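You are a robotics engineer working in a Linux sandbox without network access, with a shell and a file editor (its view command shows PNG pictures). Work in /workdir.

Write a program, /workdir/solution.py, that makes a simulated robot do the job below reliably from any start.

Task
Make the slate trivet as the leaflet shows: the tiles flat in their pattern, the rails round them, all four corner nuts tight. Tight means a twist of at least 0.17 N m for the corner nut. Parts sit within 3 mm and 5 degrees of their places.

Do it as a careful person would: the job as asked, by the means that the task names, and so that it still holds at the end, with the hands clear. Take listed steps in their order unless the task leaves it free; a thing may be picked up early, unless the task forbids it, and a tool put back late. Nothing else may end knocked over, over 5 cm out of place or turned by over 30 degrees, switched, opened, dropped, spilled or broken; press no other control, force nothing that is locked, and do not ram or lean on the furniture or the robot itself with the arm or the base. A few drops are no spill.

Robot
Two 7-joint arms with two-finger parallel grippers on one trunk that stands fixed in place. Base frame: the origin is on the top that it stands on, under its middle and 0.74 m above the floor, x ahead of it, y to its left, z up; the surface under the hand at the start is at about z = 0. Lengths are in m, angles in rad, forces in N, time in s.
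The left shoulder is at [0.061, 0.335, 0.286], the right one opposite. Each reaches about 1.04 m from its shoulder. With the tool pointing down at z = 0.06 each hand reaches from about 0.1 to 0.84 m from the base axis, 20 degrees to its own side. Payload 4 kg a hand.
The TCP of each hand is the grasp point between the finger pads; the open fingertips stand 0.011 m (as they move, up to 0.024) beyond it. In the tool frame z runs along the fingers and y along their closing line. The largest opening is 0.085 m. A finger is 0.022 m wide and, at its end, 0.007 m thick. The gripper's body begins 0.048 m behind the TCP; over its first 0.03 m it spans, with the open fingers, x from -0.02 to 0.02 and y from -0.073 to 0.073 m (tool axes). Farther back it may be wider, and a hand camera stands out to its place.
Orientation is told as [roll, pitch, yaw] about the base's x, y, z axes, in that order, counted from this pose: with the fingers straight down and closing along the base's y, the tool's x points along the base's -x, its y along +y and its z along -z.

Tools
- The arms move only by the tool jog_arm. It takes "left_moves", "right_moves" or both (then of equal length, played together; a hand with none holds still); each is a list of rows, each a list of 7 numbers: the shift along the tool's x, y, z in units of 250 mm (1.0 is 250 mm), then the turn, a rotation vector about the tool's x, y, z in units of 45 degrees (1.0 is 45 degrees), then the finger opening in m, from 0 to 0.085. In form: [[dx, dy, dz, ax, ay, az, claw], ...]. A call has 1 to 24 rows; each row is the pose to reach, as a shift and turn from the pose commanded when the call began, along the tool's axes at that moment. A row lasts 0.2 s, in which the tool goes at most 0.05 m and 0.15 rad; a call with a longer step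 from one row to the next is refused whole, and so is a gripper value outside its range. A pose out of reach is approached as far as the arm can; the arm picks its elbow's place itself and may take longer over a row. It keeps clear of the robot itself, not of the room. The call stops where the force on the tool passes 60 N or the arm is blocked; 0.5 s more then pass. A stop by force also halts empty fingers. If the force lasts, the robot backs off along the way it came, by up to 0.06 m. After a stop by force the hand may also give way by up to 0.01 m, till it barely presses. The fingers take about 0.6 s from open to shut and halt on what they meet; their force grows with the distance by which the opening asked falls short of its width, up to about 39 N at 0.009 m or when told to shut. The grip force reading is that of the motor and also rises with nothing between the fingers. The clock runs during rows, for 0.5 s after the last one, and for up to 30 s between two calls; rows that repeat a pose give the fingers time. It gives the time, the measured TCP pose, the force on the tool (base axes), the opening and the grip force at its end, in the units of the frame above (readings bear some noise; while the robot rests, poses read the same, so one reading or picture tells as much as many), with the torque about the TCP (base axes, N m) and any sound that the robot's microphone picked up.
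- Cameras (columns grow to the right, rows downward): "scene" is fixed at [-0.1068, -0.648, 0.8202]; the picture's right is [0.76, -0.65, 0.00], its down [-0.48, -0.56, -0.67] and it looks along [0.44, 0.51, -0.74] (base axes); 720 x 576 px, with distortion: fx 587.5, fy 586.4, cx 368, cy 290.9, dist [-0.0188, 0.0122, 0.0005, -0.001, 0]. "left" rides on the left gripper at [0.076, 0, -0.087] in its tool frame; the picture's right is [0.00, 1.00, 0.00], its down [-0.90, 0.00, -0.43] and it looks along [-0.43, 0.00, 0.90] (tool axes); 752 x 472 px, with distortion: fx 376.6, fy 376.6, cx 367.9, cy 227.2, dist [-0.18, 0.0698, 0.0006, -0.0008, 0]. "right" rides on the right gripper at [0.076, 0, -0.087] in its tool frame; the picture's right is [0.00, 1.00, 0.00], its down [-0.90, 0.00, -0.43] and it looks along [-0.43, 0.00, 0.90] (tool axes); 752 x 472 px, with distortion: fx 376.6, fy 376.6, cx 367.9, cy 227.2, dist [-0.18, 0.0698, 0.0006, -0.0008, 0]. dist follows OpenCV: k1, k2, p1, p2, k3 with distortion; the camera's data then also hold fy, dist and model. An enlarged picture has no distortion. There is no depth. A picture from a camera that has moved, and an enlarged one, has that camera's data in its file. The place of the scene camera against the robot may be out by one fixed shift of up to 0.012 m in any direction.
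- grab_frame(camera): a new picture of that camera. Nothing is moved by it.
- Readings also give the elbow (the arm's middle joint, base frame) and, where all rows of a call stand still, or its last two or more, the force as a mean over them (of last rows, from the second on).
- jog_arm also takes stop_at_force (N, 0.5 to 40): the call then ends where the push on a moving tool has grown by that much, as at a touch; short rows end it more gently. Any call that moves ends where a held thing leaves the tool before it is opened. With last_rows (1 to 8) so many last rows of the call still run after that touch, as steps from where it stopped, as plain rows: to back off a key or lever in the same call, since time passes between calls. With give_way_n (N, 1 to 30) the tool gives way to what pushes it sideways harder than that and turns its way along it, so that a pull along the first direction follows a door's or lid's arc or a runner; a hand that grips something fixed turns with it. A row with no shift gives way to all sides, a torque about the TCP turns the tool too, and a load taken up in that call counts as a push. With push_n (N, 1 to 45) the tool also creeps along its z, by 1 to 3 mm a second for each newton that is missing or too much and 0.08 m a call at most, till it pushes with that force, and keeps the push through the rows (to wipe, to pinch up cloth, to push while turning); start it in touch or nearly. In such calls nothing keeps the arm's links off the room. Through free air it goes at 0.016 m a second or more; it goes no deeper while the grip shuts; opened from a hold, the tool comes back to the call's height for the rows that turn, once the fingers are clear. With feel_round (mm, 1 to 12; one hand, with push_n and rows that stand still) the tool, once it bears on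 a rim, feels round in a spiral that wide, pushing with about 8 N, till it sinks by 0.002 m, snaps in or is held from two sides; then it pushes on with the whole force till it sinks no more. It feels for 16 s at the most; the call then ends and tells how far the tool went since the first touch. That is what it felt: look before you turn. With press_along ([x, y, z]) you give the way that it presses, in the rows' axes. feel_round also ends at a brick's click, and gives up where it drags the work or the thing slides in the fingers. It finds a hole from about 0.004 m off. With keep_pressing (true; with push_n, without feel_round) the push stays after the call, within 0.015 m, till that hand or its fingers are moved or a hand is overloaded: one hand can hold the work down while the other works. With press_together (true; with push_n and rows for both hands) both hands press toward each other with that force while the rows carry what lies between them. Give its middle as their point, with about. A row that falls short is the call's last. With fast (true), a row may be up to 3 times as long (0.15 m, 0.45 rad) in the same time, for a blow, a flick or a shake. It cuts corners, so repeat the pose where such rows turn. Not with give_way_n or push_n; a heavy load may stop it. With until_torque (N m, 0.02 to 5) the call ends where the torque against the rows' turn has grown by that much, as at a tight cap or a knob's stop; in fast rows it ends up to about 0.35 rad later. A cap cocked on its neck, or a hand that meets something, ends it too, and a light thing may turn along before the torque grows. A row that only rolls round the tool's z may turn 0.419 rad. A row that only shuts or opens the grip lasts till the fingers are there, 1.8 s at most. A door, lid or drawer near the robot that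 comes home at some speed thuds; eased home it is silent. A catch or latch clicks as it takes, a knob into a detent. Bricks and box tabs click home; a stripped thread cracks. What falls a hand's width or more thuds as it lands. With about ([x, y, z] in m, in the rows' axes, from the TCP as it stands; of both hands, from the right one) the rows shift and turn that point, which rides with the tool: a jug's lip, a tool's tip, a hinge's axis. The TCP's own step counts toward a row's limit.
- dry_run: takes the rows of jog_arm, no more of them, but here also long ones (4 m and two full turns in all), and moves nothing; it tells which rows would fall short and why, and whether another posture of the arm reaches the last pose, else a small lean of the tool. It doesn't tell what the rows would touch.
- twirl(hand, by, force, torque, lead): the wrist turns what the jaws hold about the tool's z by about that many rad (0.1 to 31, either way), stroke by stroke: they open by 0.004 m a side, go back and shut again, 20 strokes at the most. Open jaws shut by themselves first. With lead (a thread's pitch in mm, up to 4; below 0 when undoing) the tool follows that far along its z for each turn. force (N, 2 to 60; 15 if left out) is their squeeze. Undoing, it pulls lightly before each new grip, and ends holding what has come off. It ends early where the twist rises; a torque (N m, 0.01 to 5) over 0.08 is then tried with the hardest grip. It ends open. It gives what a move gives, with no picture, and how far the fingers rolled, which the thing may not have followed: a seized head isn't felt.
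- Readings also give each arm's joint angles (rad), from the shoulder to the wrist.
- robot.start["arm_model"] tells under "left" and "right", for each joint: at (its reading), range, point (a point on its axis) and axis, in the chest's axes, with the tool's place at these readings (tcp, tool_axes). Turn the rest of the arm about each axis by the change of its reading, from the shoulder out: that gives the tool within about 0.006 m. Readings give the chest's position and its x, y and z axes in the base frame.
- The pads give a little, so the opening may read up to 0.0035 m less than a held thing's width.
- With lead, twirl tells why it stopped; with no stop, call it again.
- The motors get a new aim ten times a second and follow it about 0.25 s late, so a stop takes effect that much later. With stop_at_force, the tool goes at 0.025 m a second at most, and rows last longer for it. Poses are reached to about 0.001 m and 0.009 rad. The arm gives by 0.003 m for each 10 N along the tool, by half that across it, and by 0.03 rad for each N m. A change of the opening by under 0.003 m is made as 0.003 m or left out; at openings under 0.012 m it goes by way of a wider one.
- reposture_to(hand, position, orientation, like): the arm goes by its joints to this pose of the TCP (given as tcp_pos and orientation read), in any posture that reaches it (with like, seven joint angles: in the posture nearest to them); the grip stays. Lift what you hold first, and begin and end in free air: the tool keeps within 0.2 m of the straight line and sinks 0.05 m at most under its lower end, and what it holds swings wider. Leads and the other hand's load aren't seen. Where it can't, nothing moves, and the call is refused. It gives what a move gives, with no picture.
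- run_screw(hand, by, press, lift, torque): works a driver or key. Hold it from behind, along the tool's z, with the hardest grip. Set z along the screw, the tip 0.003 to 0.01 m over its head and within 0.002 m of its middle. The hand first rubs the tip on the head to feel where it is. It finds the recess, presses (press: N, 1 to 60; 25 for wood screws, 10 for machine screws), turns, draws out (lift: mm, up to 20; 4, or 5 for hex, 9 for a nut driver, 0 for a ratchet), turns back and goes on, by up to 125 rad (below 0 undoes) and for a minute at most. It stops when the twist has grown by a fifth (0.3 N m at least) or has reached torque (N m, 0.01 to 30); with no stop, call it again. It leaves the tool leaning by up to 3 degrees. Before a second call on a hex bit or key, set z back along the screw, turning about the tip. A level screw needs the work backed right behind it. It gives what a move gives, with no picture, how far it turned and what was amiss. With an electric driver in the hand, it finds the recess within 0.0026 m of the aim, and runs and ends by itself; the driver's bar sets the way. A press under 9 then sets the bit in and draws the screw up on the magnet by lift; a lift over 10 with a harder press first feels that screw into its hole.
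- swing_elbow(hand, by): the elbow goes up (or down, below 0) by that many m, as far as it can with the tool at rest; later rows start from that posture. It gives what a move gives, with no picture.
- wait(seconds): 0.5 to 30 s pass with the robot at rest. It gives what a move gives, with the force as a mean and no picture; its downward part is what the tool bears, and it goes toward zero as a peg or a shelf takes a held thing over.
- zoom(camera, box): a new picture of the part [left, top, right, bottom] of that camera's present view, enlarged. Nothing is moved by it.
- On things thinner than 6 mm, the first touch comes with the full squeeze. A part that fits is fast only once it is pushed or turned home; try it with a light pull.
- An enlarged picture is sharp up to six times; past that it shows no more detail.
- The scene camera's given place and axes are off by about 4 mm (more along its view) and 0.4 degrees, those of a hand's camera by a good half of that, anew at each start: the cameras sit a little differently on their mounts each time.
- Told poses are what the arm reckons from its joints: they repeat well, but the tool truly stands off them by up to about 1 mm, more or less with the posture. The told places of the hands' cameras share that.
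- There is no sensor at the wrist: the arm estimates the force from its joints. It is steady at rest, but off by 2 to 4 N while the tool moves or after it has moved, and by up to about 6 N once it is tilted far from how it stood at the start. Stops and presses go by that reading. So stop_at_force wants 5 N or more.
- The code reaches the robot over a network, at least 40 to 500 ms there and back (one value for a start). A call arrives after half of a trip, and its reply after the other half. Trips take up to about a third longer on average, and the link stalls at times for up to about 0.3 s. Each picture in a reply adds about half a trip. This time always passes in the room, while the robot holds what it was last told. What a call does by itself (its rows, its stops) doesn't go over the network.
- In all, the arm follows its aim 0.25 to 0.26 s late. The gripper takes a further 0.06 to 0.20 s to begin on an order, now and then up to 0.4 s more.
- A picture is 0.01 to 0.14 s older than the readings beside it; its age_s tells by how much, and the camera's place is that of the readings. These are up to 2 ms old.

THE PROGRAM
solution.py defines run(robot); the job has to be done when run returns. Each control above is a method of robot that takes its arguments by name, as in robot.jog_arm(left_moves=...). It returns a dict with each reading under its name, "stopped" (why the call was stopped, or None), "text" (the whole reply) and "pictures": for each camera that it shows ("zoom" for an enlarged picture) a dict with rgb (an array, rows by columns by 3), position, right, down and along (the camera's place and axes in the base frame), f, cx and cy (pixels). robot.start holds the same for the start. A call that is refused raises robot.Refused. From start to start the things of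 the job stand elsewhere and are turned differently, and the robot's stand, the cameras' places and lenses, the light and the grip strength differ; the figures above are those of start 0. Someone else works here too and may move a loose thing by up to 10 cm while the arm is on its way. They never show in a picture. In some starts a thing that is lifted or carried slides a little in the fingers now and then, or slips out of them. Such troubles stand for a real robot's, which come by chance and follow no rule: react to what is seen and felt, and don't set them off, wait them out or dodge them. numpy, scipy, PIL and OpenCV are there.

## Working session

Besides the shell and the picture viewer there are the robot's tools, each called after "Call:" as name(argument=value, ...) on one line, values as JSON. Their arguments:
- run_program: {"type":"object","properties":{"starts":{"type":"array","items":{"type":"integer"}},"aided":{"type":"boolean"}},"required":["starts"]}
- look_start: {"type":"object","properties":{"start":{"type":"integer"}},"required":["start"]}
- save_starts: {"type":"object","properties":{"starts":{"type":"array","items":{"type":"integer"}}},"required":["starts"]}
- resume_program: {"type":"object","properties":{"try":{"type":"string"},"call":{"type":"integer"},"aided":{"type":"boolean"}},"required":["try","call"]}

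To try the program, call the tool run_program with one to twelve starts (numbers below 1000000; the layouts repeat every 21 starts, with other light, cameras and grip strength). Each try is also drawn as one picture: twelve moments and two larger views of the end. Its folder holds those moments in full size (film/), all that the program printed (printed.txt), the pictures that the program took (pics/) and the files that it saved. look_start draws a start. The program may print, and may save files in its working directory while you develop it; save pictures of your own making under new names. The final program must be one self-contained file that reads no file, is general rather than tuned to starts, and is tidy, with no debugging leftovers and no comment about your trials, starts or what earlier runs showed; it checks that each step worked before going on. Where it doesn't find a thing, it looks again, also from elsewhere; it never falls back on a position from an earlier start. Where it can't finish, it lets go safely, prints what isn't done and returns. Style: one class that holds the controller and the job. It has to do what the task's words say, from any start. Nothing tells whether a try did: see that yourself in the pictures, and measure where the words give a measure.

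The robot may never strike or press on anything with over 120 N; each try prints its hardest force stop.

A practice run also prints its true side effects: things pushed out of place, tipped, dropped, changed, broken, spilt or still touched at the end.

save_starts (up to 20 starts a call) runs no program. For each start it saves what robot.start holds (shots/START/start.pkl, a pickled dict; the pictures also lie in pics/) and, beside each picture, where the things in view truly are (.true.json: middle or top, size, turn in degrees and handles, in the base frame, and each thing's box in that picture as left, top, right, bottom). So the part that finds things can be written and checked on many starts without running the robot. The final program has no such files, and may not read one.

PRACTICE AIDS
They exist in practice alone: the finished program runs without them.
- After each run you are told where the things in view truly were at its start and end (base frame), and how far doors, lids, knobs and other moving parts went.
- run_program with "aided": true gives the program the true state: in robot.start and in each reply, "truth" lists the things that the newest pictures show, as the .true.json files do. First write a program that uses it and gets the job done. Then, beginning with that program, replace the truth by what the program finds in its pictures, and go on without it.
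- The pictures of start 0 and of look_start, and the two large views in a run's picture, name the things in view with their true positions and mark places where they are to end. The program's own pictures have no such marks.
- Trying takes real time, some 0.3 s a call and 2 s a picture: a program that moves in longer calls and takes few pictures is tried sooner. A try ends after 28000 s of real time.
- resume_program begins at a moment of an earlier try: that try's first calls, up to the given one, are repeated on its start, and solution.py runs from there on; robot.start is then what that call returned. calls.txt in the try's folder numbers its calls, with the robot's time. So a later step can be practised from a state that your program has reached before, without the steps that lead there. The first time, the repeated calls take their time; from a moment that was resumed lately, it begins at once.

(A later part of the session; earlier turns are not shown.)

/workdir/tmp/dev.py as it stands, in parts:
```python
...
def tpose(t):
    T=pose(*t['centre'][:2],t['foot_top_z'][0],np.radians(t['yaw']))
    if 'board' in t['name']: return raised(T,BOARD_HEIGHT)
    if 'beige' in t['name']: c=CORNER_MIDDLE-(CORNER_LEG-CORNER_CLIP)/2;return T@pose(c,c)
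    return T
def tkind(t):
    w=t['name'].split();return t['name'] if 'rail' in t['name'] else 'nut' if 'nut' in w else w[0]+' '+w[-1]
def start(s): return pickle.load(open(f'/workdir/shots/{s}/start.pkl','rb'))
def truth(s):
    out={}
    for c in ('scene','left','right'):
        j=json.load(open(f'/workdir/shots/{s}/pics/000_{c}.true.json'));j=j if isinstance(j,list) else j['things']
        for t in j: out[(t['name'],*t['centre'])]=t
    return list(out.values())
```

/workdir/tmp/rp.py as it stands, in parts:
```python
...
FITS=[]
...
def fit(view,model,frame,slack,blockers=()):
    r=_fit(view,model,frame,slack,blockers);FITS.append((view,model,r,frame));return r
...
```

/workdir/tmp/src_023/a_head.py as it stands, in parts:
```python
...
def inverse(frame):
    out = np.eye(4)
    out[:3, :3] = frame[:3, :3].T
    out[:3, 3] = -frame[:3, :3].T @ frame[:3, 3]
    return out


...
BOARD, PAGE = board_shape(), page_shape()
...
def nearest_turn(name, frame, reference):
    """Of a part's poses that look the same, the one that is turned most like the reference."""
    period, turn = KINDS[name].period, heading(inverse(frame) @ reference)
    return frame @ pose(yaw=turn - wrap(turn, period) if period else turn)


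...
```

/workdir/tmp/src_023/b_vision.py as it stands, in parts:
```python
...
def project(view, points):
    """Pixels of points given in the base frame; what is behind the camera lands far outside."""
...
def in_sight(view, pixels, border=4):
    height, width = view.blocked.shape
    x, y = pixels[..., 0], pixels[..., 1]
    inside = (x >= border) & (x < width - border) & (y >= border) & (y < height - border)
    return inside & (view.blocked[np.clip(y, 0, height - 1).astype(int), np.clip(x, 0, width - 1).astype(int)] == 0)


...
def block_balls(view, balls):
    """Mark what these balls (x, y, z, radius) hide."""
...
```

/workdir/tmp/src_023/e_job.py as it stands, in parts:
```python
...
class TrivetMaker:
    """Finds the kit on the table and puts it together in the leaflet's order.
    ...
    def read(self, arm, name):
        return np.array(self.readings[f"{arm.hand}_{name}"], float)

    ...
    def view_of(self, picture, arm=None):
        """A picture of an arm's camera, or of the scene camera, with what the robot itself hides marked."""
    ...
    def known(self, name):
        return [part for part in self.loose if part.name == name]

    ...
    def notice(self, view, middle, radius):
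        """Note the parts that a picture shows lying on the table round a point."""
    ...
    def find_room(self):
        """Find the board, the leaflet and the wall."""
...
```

View /workdir/runs/023_start36/film.png

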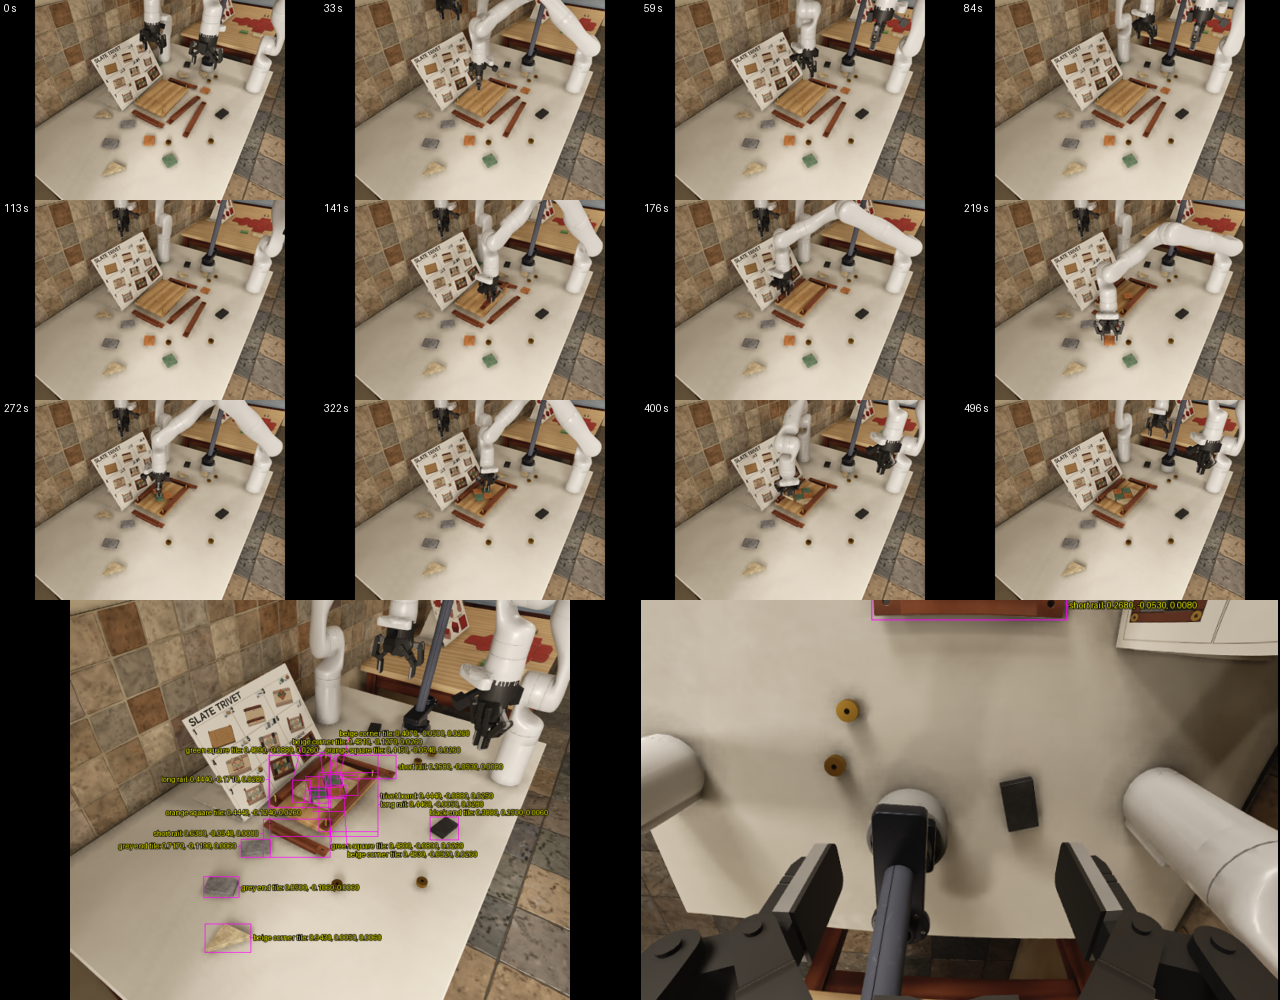

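```bash
cd /workdir && cat > tmp/e_scene.py <<'E'
exec(open('/workdir/tmp/rp.py').read().split("if __name__")[0])
tot=hit=fp=0
for s in map(int,sys.argv[1:]):
    r=Item(start=start(s),Refused=KeyError);j=TrivetMaker(r);j.find_room()
    j.board=nearest_turn('long rail',next(tpose(x) for x in truth(s) if 'board' in x['name']),j.board)
    v=j.view_of(r.start['pictures']['scene']);block_balls(v,j.stand);t=time.time()
    res=fit(v,BOARD,j.board,(.01,.01,0,0,0,.03));res=fit(v,BOARD,res.frame,(.003,.003,0,0,0,.01))
    if res.share>.5: v.frame=j.board@inverse(res.frame)@v.frame
    j.notice(v,j.board[:2,3],.6)
    T=[(tkind(x),tpose(x)) for x in truth(s) if 'board' not in x['name']]
    out=[]
    for n,f in T:
        d=min([np.linalg.norm((p.frame-f)[:2,3]) for p in j.known(n)],default=9);tot+=1;hit+=d<.02
        vis=in_sight(v,project(v,f[:3,3]),10)
        if d>.02 and vis: out.append('miss %s (%.2f %.2f)'%(n,*f[:2,3]))
        elif .006<d<.02: out.append('%s %.0fmm'%(n,d*1000))
    for p in j.loose:
        if p.name!='nut' and min([np.linalg.norm((p.frame-f)[:2,3]) for n,f in T if n==p.name],default=9)>.02: out.append('FP? %s (%.2f %.2f)'%(p.name,*p.frame[:2,3]));fp+=1
    print(s,'%.1fs'%(time.time()-t),'sh %.2f'%res.share,len(j.loose),'nuts',len(j.known('nut')),out,flush=True);FITS.clear()
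print(hit,tot,fp)
E
export OMP_NUM_THREADS=1 OPENBLAS_NUM_THREADS=1; (python tmp/e_scene.py 13 14 15 16 17 18 19 21 22 26 28 36 39 > tmp/o2.txt 2>&1 &) ; python tmp/e_scene.py 0 1 2 3 4 5 6 7 8 9 10 11 12; sleep 8; cat tmp/o2.txt; python tmp/rp.py 23_36 1 50 | grep grab
```

```text
0 4.5s sh 0.95 13 nuts 3 ['miss long rail (0.23 -0.08)', 'miss green tile (0.22 -0.29)', 'beige tile 6mm', 'beige tile 9mm']
1 4.3s sh 0.94 12 nuts 2 ['miss short rail (0.44 -0.19)', 'orange tile 6mm', 'miss green tile (0.21 -0.47)', 'miss beige tile (0.38 0.32)', 'miss beige tile (0.40 -0.25)', 'beige tile 8mm', 'beige tile 7mm', 'miss black tile (0.17 -0.32)', 'grey tile 8mm', 'FP? beige tile (0.39 0.34)']
2 4.2s sh 0.98 14 nuts 3 ['miss long rail (0.26 -0.02)', 'miss short rail (0.39 -0.19)', 'miss beige tile (0.62 -0.39)', 'miss beige tile (0.38 -0.28)', 'FP? black tile (0.20 -0.45)', 'FP? long rail (0.26 0.01)']
3 4.3s sh 0.55 11 nuts 3 ['miss long rail (0.18 0.00)', 'miss long rail (0.26 -0.08)', 'short rail 9mm', 'orange tile 8mm', 'miss green tile (0.24 -0.37)', 'green tile 8mm', 'beige tile 13mm', 'beige tile 8mm', 'miss beige tile (0.45 -0.26)', 'beige tile 9mm', 'grey tile 9mm']
4 4.2s sh 0.98 12 nuts 3 ['miss orange tile (0.36 -0.66)', 'miss green tile (0.10 0.02)', 'miss beige tile (0.25 -0.64)', 'miss grey tile (0.69 0.09)', 'FP? black tile (0.55 -0.70)']
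5 4.8s sh 0.97 19 nuts 4 ['orange tile 6mm', 'beige tile 6mm', 'beige tile 7mm']
6 4.8s sh 0.95 14 nuts 3 ['miss long rail (0.30 0.01)', 'FP? black tile (0.41 -0.43)']
7 4.8s sh 0.83 12 nuts 1 ['short rail 8mm', 'miss short rail (0.56 -0.24)', 'miss orange tile (-0.02 -0.10)', 'orange tile 15mm', 'green tile 11mm', 'green tile 14mm', 'beige tile 10mm', 'miss beige tile (0.65 -0.55)', 'beige tile 12mm', 'beige tile 11mm', 'miss black tile (0.79 -0.49)', 'grey tile 16mm', 'grey tile 12mm', 'FP? beige tile (0.67 -0.57)']
8 4.5s sh 0.99 9 nuts 3 ['miss beige tile (0.53 0.37)', 'miss beige tile (0.15 -0.22)', 'miss beige tile (0.58 0.54)', 'miss black tile (0.22 -0.09)', 'miss grey tile (0.31 0.35)', 'miss grey tile (0.16 0.41)']
9 4.1s sh 0.96 9 nuts 1 ['miss short rail (0.45 0.22)', 'miss orange tile (0.41 0.32)', 'miss green tile (0.27 0.50)', 'miss beige tile (0.62 0.36)', 'beige tile 7mm', 'miss beige tile (0.47 0.41)', 'black tile 9mm', 'miss grey tile (0.27 0.22)', 'miss grey tile (0.27 0.33)', 'FP? black tile (0.65 -0.32)']
10 4.3s sh 0.96 16 nuts 3 ['miss short rail (0.46 0.20)', 'miss orange tile (0.25 0.49)', 'FP? short rail (0.42 0.19)']
11 4.4s sh 0.97 17 nuts 4 ['miss short rail (0.32 0.00)', 'green tile 8mm', 'beige tile 6mm', 'beige tile 8mm', 'beige tile 11mm', 'beige tile 15mm', 'miss grey tile (0.43 0.24)']
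12 4.4s sh 0.99 16 nuts 3 ['miss short rail (0.35 0.06)', 'miss orange tile (0.15 -0.58)', 'FP? black tile (0.20 -0.38)']
129 195 9
13 4.6s sh 0.98 16 nuts 3 ['miss orange tile (0.07 -0.07)', 'miss beige tile (0.32 0.16)', 'miss grey tile (0.07 0.23)', 'FP? black tile (0.83 -0.35)', 'FP? grey tile (0.07 -0.69)']
14 4.3s sh 1.00 13 nuts 3 []
15 4.4s sh 1.00 16 nuts 4 ['miss short rail (0.27 -0.05)', 'miss green tile (0.15 -0.32)', 'miss beige tile (0.18 -0.11)', 'FP? black tile (0.04 -0.14)']
16 4.5s sh 1.00 15 nuts 4 ['miss short rail (0.38 0.05)', 'miss black tile (0.16 -0.42)', 'FP? black tile (0.26 -0.48)']
17 4.2s sh 1.00 13 nuts 3 ['miss short rail (0.42 0.20)']
18 4.8s sh 1.00 11 nuts 3 ['miss short rail (0.26 0.00)', 'miss short rail (0.83 -0.18)', 'miss orange tile (0.52 -0.53)', 'miss beige tile (0.72 -0.51)', 'miss beige tile (0.58 -0.33)']
19 5.0s sh 1.00 14 nuts 3 ['miss short rail (0.52 -0.39)', 'miss beige tile (0.41 -0.27)', 'miss black tile (0.19 -0.15)']
21 4.3s sh 0.94 13 nuts 1 ['miss short rail (0.35 0.08)', 'beige tile 11mm', 'FP? black tile (0.62 -0.32)']
22 4.3s sh 0.99 10 nuts 2 ['miss short rail (0.46 0.20)', 'miss short rail (0.44 -0.19)', 'grey tile 6mm']
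26 4.3s sh 1.00 14 nuts 3 ['miss short rail (0.27 -0.06)', 'beige tile 6mm', 'miss beige tile (0.04 0.09)', 'miss black tile (0.25 0.14)']
28 4.1s sh 0.99 16 nuts 4 ['miss short rail (0.26 -0.06)', 'miss short rail (0.56 -0.24)', 'miss grey tile (0.03 0.17)', 'FP? black tile (0.79 -0.32)']
36 4.2s sh 0.96 13 nuts 4 ['miss short rail (0.27 -0.05)', 'miss green tile (0.15 -0.32)', 'green tile 6mm', 'miss beige tile (0.74 -0.27)', 'miss beige tile (0.09 0.02)', 'miss beige tile (0.18 -0.11)', 'miss grey tile (0.85 -0.11)', 'miss grey tile (0.72 -0.12)', 'FP? black tile (0.04 -0.14)']
39 4.2s sh 0.99 16 nuts 4 ['miss short rail (0.26 0.00)', 'miss beige tile (0.36 0.05)']
132 195 7
3 7.2 grab l 0  [467.8 -104.7 169.1 | 0.00 0.00 -29.91] op 0.0851 gf 0 F [-2.   1.9 -1.4] Tz 0.22  ['004_left.png']
5 11.6 grab l 0  [450.2 -77.4 100.2 | 0.00 0.00 74.89] op 0.0851 gf 0 F [-0.1  0.8  1.2] Tz 0.13  ['006_left.png']
7 16.3 grab l 0  [421.4 -98.6 170.6 | 0.17 0.11 -165.13] op 0.0851 gf 0 F [-1.3  1.2 -0.7] Tz 0.12  ['009_left.png']
12 33.2 grab l 0  [453.1 -105.1 99.9 | 0.00 0.17 -59.99] op 0.0851 gf 0 F [-0.3  0.8  0.7] Tz 0.12  ['016_left.png']
16 49.9 grab r 0  [469.4 -81.3 170.3 | -0.11 -0.17 15.13] op 0.0851 gf 0 F [ 0.6  1.2 -0.1] Tz 0.17  ['022_right.png']
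18 54.2 grab r 0  [444.6 -103.1 100.5 | -0.11 0.00 -90.13] op 0.0851 gf 0 F [-0.5  0.1 -1.3] Tz -0.06  ['025_right.png']
20 59.0 grab r 0  [422.2 -76.0 170.1 | -0.11 -0.11 150.00] op 0.0851 gf 0 F [-0.7  0.5 -0.5] Tz -0.05  ['027_right.png']
22 63.4 grab r 0  [455.4 -77.8 99.5 | 0.11 0.11 44.92] op 0.0851 gf 0 F [-0.7  0.8 -1.8] Tz 0.07  ['030_right.png']
24 72.6 grab r 0  [404.2 -74.1 280.4 | -0.11 -0.11 85.03] op 0.0851 gf 0 F [-2.1  1.4 -2.2] Tz 0.04  ['033_right.png']
26 77.5 grab r 0  [591.7 -154.4 279.2 | -0.00 0.23 66.81] op 0.0851 gf 0 F [-0.2  1.1 -1.8] Tz 0.15  ['035_right.png']
28 84.1 grab r 0  [231.5 -84.6 279.4 | -0.29 0.40 166.39] op 0.0851 gf 0 F [ 0.2  0.8 -0.6] Tz 0.10  ['039_right.png']
31 91.8 grab r 0  [381.6 128.7 280.0 | 0.00 0.40 103.13] op 0.0851 gf 0 F [-2.5  0.5 -1. ] Tz 0.12  ['043_right.png']
33 98.6 grab r 0  [827.9 -75.9 279.3 | -0.11 28.48 -161.69] op 0.0851 gf 0 F [-2.6  2.2 -0.9] Tz -0.09  ['046_right.png']
35 106.0 grab r 0  [231.7 -83.7 279.1 | 0.11 0.11 -56.32] op 0.0851 gf 0 F [-0.8  2.1 -1.2] Tz -0.05  ['049_right.png']
37 112.5 grab r 0  [344.4 -425.0 278.3 | 0.00 0.11 -66.29] op 0.0851 gf 0 F [-0.2  1.5 -1.9] Tz -0.01  ['052_right.png']
40 120.0 grab l 0  [467.9 465.8 280.3 | 0.00 0.00 -92.88] op 0.0851 gf 0 F [-0.2  0.2 -2. ] Tz 0.10  ['056_left.png']
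42 126.0 grab l 0  [552.9 150.7 98.8 | 0.00 -0.11 -174.98] op 0.0563 gf 0 F [-1.1  0.9 -0.8] Tz 0.18  ['058_left.png']
47 133.9 grab l 0  [504.3 -5.5 92.0 | -0.11 0.23 -179.98] op 0.0260 gf 42 F [-1.4  0.7 -2. ] Tz 0.11  ['065_left.png']
49 135.7 grab l 0  [505.4 -6.0 84.4 | -0.40 0.00 179.39] op 0.0260 gf 42 F [-1.6  1.3 -0.3] Tz 0.02  ['067_left.png']
```

```bash
cd /workdir && ls && wc -l src/*.py && sed -n 1,400p src/e_job.py
```

```text
build.sh
lib0.py
lib1.py
lib2.py
pics
runs
shots
solution.py
src
start0
tmp
   367 src/a_head.py
   211 src/b_vision.py
   226 src/c_find.py
   197 src/d_arm.py
  1103 src/e_job.py
  2104 total
# ---------------------------------------------------------------- the controller and the job

LOOK_HEIGHT, SURVEY_HEIGHT, PRESS_DEPTH = 0.07, 0.28, 0.0016
SNUG_TORQUE, FIRM_TORQUE = 0.19, 0.27
TABLE = prism(rectangle(-3, 3, -3, 3), -1, 0)
CELLS = np.dstack(np.meshgrid(np.arange(-0.06, 1.2, 0.03), np.arange(-0.9, 0.9, 0.03), [0.0])).reshape(-1, 3)


class TrivetMaker:
    """Finds the kit on the table and puts it together in the leaflet's order.

    Whatever goes wrong on the way raises RuntimeError; the job then takes stock and goes on from what it sees.
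    """

    def __init__(self, robot):
        self.robot, self.readings = robot, dict(robot.start)
        self.arms = [make_arm(hand, robot.start) for hand in HANDS]
        self.shoulders = np.array([arm.shoulder for arm in self.arms])
        self.stand = stand_balls(self.shoulders)
        self.steps = leaflet_steps()
        self.seats = [seat for step in self.steps for seat in step]
        self.board = self.leaflet = self.wall = self.odds = self.active = self.lost = None
        self.board_in_doubt = self.inspected = False
        self.furniture, self.loose, self.phantoms, self.table_points = [], [], [], list(self.shoulders[:, :2])
        self.dice = np.random.default_rng(0)

    def say(self, text):
        print(f"{self.readings['clock']:7.1f} s  {text}")

    # ------------------------------------------------------------ controls

    def call(self, control, **arguments):
        reply = getattr(self.robot, control)(**arguments)
        self.readings.update(reply)
        return reply

    def read(self, arm, name):
        return np.array(self.readings[f"{arm.hand}_{name}"], float)

    def tool(self, arm):
        return tool_pose(self.readings, arm.hand)

    def station(self, arm):
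        station, wrist = stations_of(arm, self.tool(arm)), arm.sign * self.read(arm, "joint angles")[6]
        station[ROLL] = wrist + wrap(station[ROLL] - wrist)
        return station

    def other(self, arm):
        return self.arms[arm is self.arms[0]]

    def reckon(self, arm):
        """Keep track of the pose last commanded, from which rows count; the tool stands within a small step of it."""
        error = unscrew(inverse(arm.aim) @ self.tool(arm))
        arm.aim = arm.aim @ screw(error * np.where(np.abs(error) > np.repeat([0.001, 0.009], 3), 1, 0.25))

    def jog(self, arm, rows, **options):
        """Play rows of shifts, turns and openings; tells whether the hand stopped at a touch."""
        moves = np.round(np.array(rows) / [*ROW_UNITS, 1], 6).tolist()
        stopped = self.call("jog_arm", **{f"{arm.hand}_moves": moves}, **options)["stopped"]
        arm.aim = arm.aim @ screw(rows[-1][:6])
        self.reckon(arm)
        self.feel_load(arm)
        if stopped and not options:
            arm.mishaps.append(self.station(arm))
            raise RuntimeError(f"the {arm.hand} hand was stopped: {stopped}")
        return bool(stopped)

    def feel_load(self, arm):
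        if arm.load and self.read(arm, "opening") < KINDS[arm.load.name].width - 0.006:
            self.lost = Item(name=arm.load.name, frame=self.tool(arm) @ inverse(arm.load.grip))
            arm.load = None
            raise RuntimeError(f"the {self.lost.name} slipped out of the {arm.hand} hand")

    def play(self, arm, path, **options):
        """Go through tool poses; tells whether the hand stopped at a touch."""
        for first in range(0, len(path), MOST_ROWS):
            back, poses = inverse(arm.aim), path[first:first + MOST_ROWS]
            if self.jog(arm, [[*unscrew(back @ frame), arm.claw] for frame in poses], **options):
                return True
            if np.abs(shortfall(self.tool(arm), poses[-1]) / np.repeat([0.012, 0.04], 3)).max() > 1:
                arm.mishaps.append(stations_of(arm, poses[-1]))
                raise RuntimeError(f"the {arm.hand} hand fell short of its aim")
        return False

    def line(self, start, goal, step=ROW_SHIFT):
        change = unscrew(inverse(start) @ goal)
        count = 1 + int(max(np.linalg.norm(change[:3]) / step, np.linalg.norm(change[3:]) / ROW_TURN))
        return [start @ screw(change * k / count) for k in range(1, count + 1)]

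    def move(self, arm, goal):
        self.play(arm, self.line(arm.aim, goal))

    def lift(self, arm, by):
        self.move(arm, raised(arm.aim, by))

    def lower(self, arm, height, force=8, line=UP):
        """Go down a line slowly till the TCP is at this height; tells whether something was touched on the way."""
        goal = pose(*line * (height - arm.aim[2, 3]) / line[2]) @ arm.aim
        return self.play(arm, self.line(arm.aim, goal, 0.005), stop_at_force=force)

    def settle(self, arm, goal, within, points):
        """Go to a pose near by, so exactly that these points in tool axes are over their places.

        The arm moves in small steps, so it comes at the pose anew till that is so.
        """
        def miss():
            return np.hypot(*(carry(self.tool(arm), points) - carry(goal, points))[:, :2].T).max()

        self.move(arm, goal)
        for allowed in within + np.linspace(0, 0.0003, 7):
            if allowed - 0.0007 < miss() < allowed + 0.0005:
                self.snap(arm)
            if miss() < allowed:
                break
            side = self.dice.uniform(0, TURN)
            self.play(arm, [pose(0.003 * np.cos(side), 0.003 * np.sin(side), 0.002) @ goal @ pose(yaw=0.03), goal])

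    def set_claw(self, arm, opening):
        arm.claw = min(WIDE_OPEN, float(opening))
        self.jog(arm, [[0, 0, 0, 0, 0, 0, arm.claw]])

    # ------------------------------------------------------------ getting about

    def cover(self, arm):
        """Balls that cover the hand and what it holds, in tool axes."""
        hand = hand_balls(min(WIDE_OPEN, max(arm.claw, self.read(arm, "opening"))))
        return np.vstack([hand, load_balls(arm.load.name, arm.load.grip)]) if arm.load else hand

    def balls(self, arm):
        return arm_balls(arm, self.read(arm, "joint angles"), self.cover(arm))

    def clearance(self, balls, others=None):
        """How far each set of balls stays from the furniture, the stand and other balls."""
        room = [outside(solid, balls[..., :3]) - balls[..., 3] for solid in self.furniture]
        room += [ball_gaps(balls, self.stand) - 0.008]
        room += [] if others is None else [ball_gaps(balls, others) - 0.02]
        return np.min(room, 0).min(-1)

    def effort(self, arm, tools, opening):
        """How awkward each of a stack of tool poses is for an arm; infinite where it can't take the pose."""
        flat = tools.reshape(-1, 4, 4)
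        stations, costs = stations_of(arm, flat), np.full(len(flat), np.inf)
        near = (np.abs(stations[:, REACH] - 0.45) < 0.28) & (np.abs(stations[:, ROLL]) < 3.0)
        if near.any():
            stations = stations[near]
            angles = postures(arm, stations)
            balls = arm_balls(arm, angles, hand_balls(min(opening, WIDE_OPEN)))
            room, bulk = self.clearance(balls), balls[:, balls[0, :, 3] > 0.015]
            studs = np.c_[carry(self.board, [stud.corners[8:].mean(0) for stud in STUDS]), np.zeros(4)]
            good = reaches(arm, angles, flat[near], 0.025) & (room > 0.005)
            good &= (lowest(bulk) > 0.018) & (ball_gaps(bulk, studs).min(-1) > 0.003)
            rise = (TRAVEL_HEIGHT - lowest(balls)).clip(0)[:, None, None] * (0, 0, 1, 0)
            good &= ball_gaps(np.hstack([balls + rise / 2, balls + rise]), self.stand).min(-1) > 0.007
            excess = np.c_[0.04 - room, np.hypot(*stations[:, OUTWARD:].T), np.abs(stations[:, ROLL]) - 2.2,
                           np.abs(angles[:, 0]) - 1.8, 0.8 - angles[:, 3], angles[:, 3] - 2.3, 0.2 - angles[:, 5]]
            cost = excess.clip(0) @ (200, 10, 4, 12, 6, 12, 4)
            for mishap in arm.mishaps:
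                cost += 8 * (way_length(mishap, stations) < 0.4)
            costs[near] = np.where(good, cost, np.inf)
        return costs.reshape(tools.shape[:-2])

    def approach_cost(self, arm, tools):
        return way_length(self.station(arm), stations_of(arm, tools)) + 5 * (arm is not self.active)

    def route(self, arm, end, others=None):
        """Tool poses that lead to a station clear of everything, and the balls that they sweep; None if there are none."""
        local, start, angles = self.cover(arm), self.station(arm), self.read(arm, "joint angles")
        lifted = np.array([start, end])
        for station, tool in zip(lifted, tools_at(arm, lifted)):
            station[HEIGHT] += max(0, TRAVEL_HEIGHT - (carry(tool, local[:, :3])[:, 2] - local[:, 3]).min())
        for attempt in range(120):
            mix = np.sort(self.dice.uniform(-0.3, 1.3, (2, 6)), 0).clip(0, 1) if attempt > 3 else np.outer((0.2, 0.8), np.ones(6))
            vias = lifted[0] + mix * (lifted[1] - lifted[0])
            vias[:, HEIGHT] += (0, 0.04, 0.1, 0.2)[attempt % 4]
            vias += self.dice.normal(size=(2, 6)) * (0.3, 0.1, 0, 0.6, 0.15, 0.15) * min(1, max(0, attempt - 3) / 30)
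            corners = [start, lifted[0], *(vias if attempt else []), lifted[1], end]
            legs = [leg(arm, a, b) for a, b in zip(corners, corners[1:])]
            path = tools_at(arm, np.vstack([start, *legs]))
            joints = follow(arm, angles, path)
            balls = arm_balls(arm, joints, local)
            room, up, down = self.clearance(balls, others), len(legs[0]), len(path) - len(legs[-1])
            if (reaches(arm, joints, path, -0.01)[1:].all() and lowest(balls[up:down]).min() > TRAVEL_HEIGHT - 0.006
                    and room[down - 1:].min() > -0.004 and room[up:down].min() > min(0.025, room[up], room[down - 1]) - 0.003):
                return Item(path=path[1:], balls=balls)
        return None

    def travel(self, arm, goal, opening=None):
        """Take a hand to a tool pose anywhere, with the other arm out of its way."""
        self.active, arm.claw = arm, arm.claw if opening is None else min(WIDE_OPEN, opening)
        if not arm.load:
            self.straighten(arm)
        route = self.route(arm, stations_of(arm, goal))
        if route is None or not self.make_way(self.other(arm), route.balls.reshape(-1, 4)):
            arm.mishaps.append(stations_of(arm, goal))
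            raise RuntimeError(f"the {arm.hand} hand has no clear way")
        self.play(arm, route.path)

    def make_way(self, arm, swept):
        """Park an idle arm clear of the balls that the other will sweep; tells whether it is clear."""
        if ball_gaps(self.balls(arm), swept).min() > 0.05:
            return True
        self.straighten(arm)
        here, gap = self.station(arm), ball_gaps(self.balls(arm), swept).min()
        parks = self.dice.uniform((-1.6, 0.27, 0.15, -2.2, 0, 0), (1.6, 0.5, 0.42, 2.2, 0, 0), (300, 6))
        parks[::2, ROLL] = np.clip(here[ROLL], -2, 2)
        balls = arm_balls(arm, postures(arm, parks), self.cover(arm))
        room, over_board = (np.array([ball_gaps(park, others).min() for park in balls])
                            for others in (swept, np.c_[self.board[None, :3, 3], 0.2]))
        cost = self.effort(arm, tools_at(arm, parks), WIDE_OPEN) + way_length(here, parks)
        cost += 60 * (0.2 - room).clip(0) + 20 * (0.2 - over_board).clip(0) + np.where(room > max(0.025, gap), 0, np.inf)
        for index in np.argsort(cost)[:min(5, np.isfinite(cost).sum())]:
            route = self.route(arm, parks[index], self.balls(self.other(arm)))
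            if route:
                self.play(arm, route.path)
                return True
        return gap > 0.025

    def straighten(self, arm, allowed=0.55):
        """Bring an arm back to its elbow-up posture if it has strayed from that."""
        if np.abs(postures(arm, self.station(arm)[None])[0] - self.read(arm, "joint angles")).max() < allowed:
            return
        if self.station(arm)[HEIGHT] < 0.13:
            self.lift(arm, 0.14 - self.station(arm)[HEIGHT])
        here, angles = self.station(arm), self.read(arm, "joint angles")
        ends = here + self.dice.normal(size=(150, 6)) * (0.3, 0.08, 0.05, 0.3, 0, 0)
        ends = ends.clip((-1.5, 0.3, 0.16, -2.6, 0, 0), (1.5, 0.62, 0.38, 2.6, 0, 0))
        goals = postures(arm, ends)
        balls = arm_balls(arm, np.linspace(angles, goals, 20), self.cover(arm))
        room = self.clearance(balls, self.balls(self.other(arm)))
        good = (room.min(0) > np.minimum(0.02, room[0] - 0.003)) & (lowest(balls).min(0) > TRAVEL_HEIGHT)
        cost = np.abs(goals - angles).max(1) + 30 * (0.06 - room.min(0)).clip(0) + np.where(good, 0, np.inf)
        cost += self.effort(arm, tools_at(arm, ends), WIDE_OPEN) / 5
        if np.isfinite(cost.min()):
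            position, orientation = told_pose(tools_at(arm, ends[cost.argmin()]))
            self.call("reposture_to", hand=arm.hand, position=position, orientation=orientation,
                      like=goals[cost.argmin()].tolist())
            self.reckon(arm)

    # ------------------------------------------------------------ looking

    def view_of(self, picture, arm=None):
        """A picture of an arm's camera, or of the scene camera, with what the robot itself hides marked."""
        view = make_view(picture)
        view.told, view.trust = view.frame, 1.0 if arm else 0.15
        block_balls(view, np.vstack([self.balls(other) for other in self.arms if other is not arm]))
        if arm:
            view.frame = camera_and_tool(arm, view.told)[0]
            block_fingers(view, self.tool(arm), min(WIDE_OPEN, self.read(arm, "opening")))
        view.tint = table_tint(view)
        if arm:
            arm.tint = view.tint if arm.tint is None else arm.tint
            view.tint[1:] = arm.tint[1:]
        return view

    def snap(self, arm):
        """Take a picture with a hand's camera, and sharpen the readings of that hand's pose by the camera's."""
        picture = self.call("grab_frame", camera=arm.hand)["pictures"][arm.hand]
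        told = make_camera(picture).frame
        compare_camera(arm, self.tool(arm), told)
        self.readings.update(zip((f"{arm.hand}_tcp_pos", f"{arm.hand}_orientation"), told_pose(camera_and_tool(arm, told)[1])))
        return picture

    def look(self, arm):
        return self.view_of(self.snap(arm), arm)

    def laid_parts(self):
        return [seat for seat in self.seats if seat.laid is not None]

    def assembly(self):
        """The board with all that has been laid on it, as one model."""
        model = joined([(BOARD, np.eye(4))] + [(KINDS[seat.name].shape, seat.laid) for seat in self.laid_parts()])
        model.solids += STUDS
        return model

    def things(self, but=None):
        """The name and solid of everything on the table but one loose part."""
        return ([("board", placed(BOARD.body, self.board))]
                + [(seat.name, body(seat.name, self.board @ seat.laid)) for seat in self.laid_parts()]
                + [(part.name, body(part.name, part.frame)) for part in self.loose if part is not but])

    def clutter(self, but=None):
        return [solid for _, solid in self.things(but)] + [placed(stud, self.board) for stud in STUDS]

    def free_seats(self, name):
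        return [seat for seat in self.seats if seat.name == name and seat.laid is None]

    def on_board(self, part):
        return outside(prism(BOARD.outline, -1, 1), carry(inverse(self.board), part.frame[:3, 3])) < 0

    def wanted(self, name):
        """How many parts of a kind must be lying about."""
        return len(self.free_seats(name)) - sum(arm.load.name == name for arm in self.arms if arm.load)

    def known(self, name):
        return [part for part in self.loose if part.name == name]

    def forget(self, *parts):
        self.loose = [other for other in self.loose if not any(other is part for part in parts)]

    def dismiss(self, part):
        """A part isn't felt where it seemed to lie: it has to be looked for elsewhere."""
        self.forget(part)
        self.lost = part
        self.phantoms.append(part.frame[:3, 3])

    def locate_board(self, view, blockers=(), guesses=None):
        """Measure the board anew; what lies on it goes along."""
        model, snug, results = self.assembly(), (0.0015, 0.0015, 0.001, 0.003, 0.003, 0.008), []
        blockers = [*blockers, placed(LEAFLET, self.leaflet)]
        for guess in guesses or [levelled(self.board, BOARD_HEIGHT)]:
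            results.append(fit(view, model, guess, snug, blockers))
            if results[-1].share < 0.6:
                rough = fit(view, model, guess, (0.008, 0.008, 0, 0, 0, 0.05), blockers)
                results.append(fit(view, model, rough.frame, snug, blockers))
        best = max(results, key=lambda result: result.share * (result.seen > 30))
        self.board_in_doubt = best.share < 0.55 or best.seen <= 30
        if self.board_in_doubt:
            raise RuntimeError("the board isn't where it was")
        for part in filter(self.on_board, self.loose):
            part.frame = best.frame @ inverse(self.board) @ part.frame
        self.board = best.frame

    def match(self, view, part, guess, reach):
        """Fit a part near a guess; the merit is 0 if it isn't there."""
        sort, loose = KINDS[part.name], float(askew(guess))
        lever = np.abs(sort.shape.outline).max() if sort.period else np.inf
        slack = (reach * (2 if part.name.endswith("rail") else 1), reach, 0.0015 * loose, 0.05 * loose,
                 0.002 / lever * loose, 0.6 * reach / lever)
        result = fit(view, sort.shape, guess, slack, self.clutter(part))
        hue = hue_fit(view, part.name, result.frame)
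        least = 0.93 if hue < 0.4 else 0.5 if sort.shape.plain and hue > 0.8 else 0.65
        result.merit = result.support * (0.4 + 0.6 * hue) * (1 - 15 * reach) * (result.whole > 0.3 and result.share > least)
        return result

    def rests(self, part, frame):
        """The ways in which a part may have come to rest at about this place."""
        solids = [solid for _, solid in self.things(part)]
        narrow, wide = (resting(part.name, frame, solids, margin) for margin in (-0.003, 0.002))
        return [narrow] if np.allclose(narrow, wide, atol=0.002) else [narrow, wide]

    def spot(self, view, part, guesses=()):
        """Measure a part where it is thought to lie; tells whether it is there."""
        guesses = [rest for guess in (part.frame, *guesses) for rest in [guess] + (self.rests(part, guess) if askew(guess) else [])]
        best = max((self.match(view, part, guess, reach) for guess in guesses for reach in (0.0015, 0.005)),
                   key=lambda result: result.merit)
        if best.merit:
            part.frame, part.distance = best.frame, np.linalg.norm(best.frame[:3, 3] - view.frame[:3, 3])
        return best.merit > 0

    def find_stray(self, view, name, middle, radius):
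        """Look for a part that has come to lie on the board or on other parts, flat or askew."""
        part, sort, things = loose_part(name, None), KINDS[name], self.things()
        guesses = [self.board @ raised(seat.frame, rise) for seat in self.free_seats(name) for rise in (0, sort.release)
                   if not sort.shape.plain]
        for level in (0.004, BOARD_HEIGHT + 0.002, BOARD_HEIGHT + 0.014):
            for place in stray_places(view, name, level, middle, radius, things):
                for rest in self.rests(part, place):
                    if abs(rest[2, 3] - level) < 0.012:
                        guesses += self.rests(part, self.match(view, part, rest, 0.006).frame)
        best = 0.22 if sort.shape.plain else 0.32
        for result in [self.match(view, part, guess, 0.002) for guess in guesses if guess[2, 2] > 0.87]:
            merit = result.merit * result.whole * (0.75 if askew(result.frame) else 1)
            if (merit > best and not any(apart(result, other) < 0.015 for other in self.known(name))
                    and not any(np.linalg.norm(result.frame[:3, 3] - place) < 0.004 for place in self.phantoms)):
                best, part.frame = merit, result.frame
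        if part.frame is not None:
            self.loose.append(part)

    def notice(self, view, middle, radius):
        """Note the parts that a picture shows lying on the table round a point."""
        view = Item(**{**vars(view), "blocked": view.blocked.copy()})
        block_balls(view, self.stand)
        block_out(view, placed(LEAFLET, self.leaflet).corners, 2)
        block_out(view, carry(self.board, prism(BOARD.outline, -0.012, 0).corners))
        found = find_parts(view, [name for name in KINDS if self.wanted(name)], middle, radius)
        found = [part for part in found if outside(placed(WALL, self.wall), part.frame[:3, 3]) > 0 and not self.on_board(part)]
        for part in found:
            part.distance = np.linalg.norm(part.frame[:3, 3] - view.frame[:3, 3])
            same = next((old for old in self.known(part.name) if apart(old, part) < 0.015), None)
            if same is None:
                self.forget(*[old for old in self.loose if overlap(old, part)])
                unseen = [old for old in self.known(part.name) if all(apart(old, new) > 0.015 for new in found)]
                if unseen and len(self.known(part.name)) >= self.wanted(part.name):
                    self.forget(min(unseen, key=lambda old: apart(old, part)))
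                self.loose.append(part)
            elif part.distance < same.distance or apart(same, part) > 0.003:
                same.frame, same.distance = nearest_turn(part.name, part.frame, same.frame), part.distance
                self.table_points.append(part.frame[:2, 3])

    def lookouts(self, height):
        """Poses from which a hand can survey the table, each with the cells that it would see."""
        stances = [(reach, roll, 0) for reach in (0.3, 0.43, 0.56, 0.68) for roll in (-2.3, -1.2, 0, 1.2, 2.3)] + [(0.66, 0, 0.5)]
        stations = np.array([(bearing, reach, height, roll, lean, 0) for bearing in np.arange(-1.6, 1.7, 0.32)
                             for reach, roll, lean in stances])
        out = []
        for arm in self.arms:
            tools = tools_at(arm, stations)
            for tool, cost in zip(tools, self.effort(arm, tools, WIDE_OPEN)):
                if np.isfinite(cost) and np.linalg.norm(tool[:2, 3] - self.board[:2, 3]) < 0.6:
                    seen = self.shows(Item(**{**vars(arm.camera), "frame": tool @ arm.camera.frame}))
```

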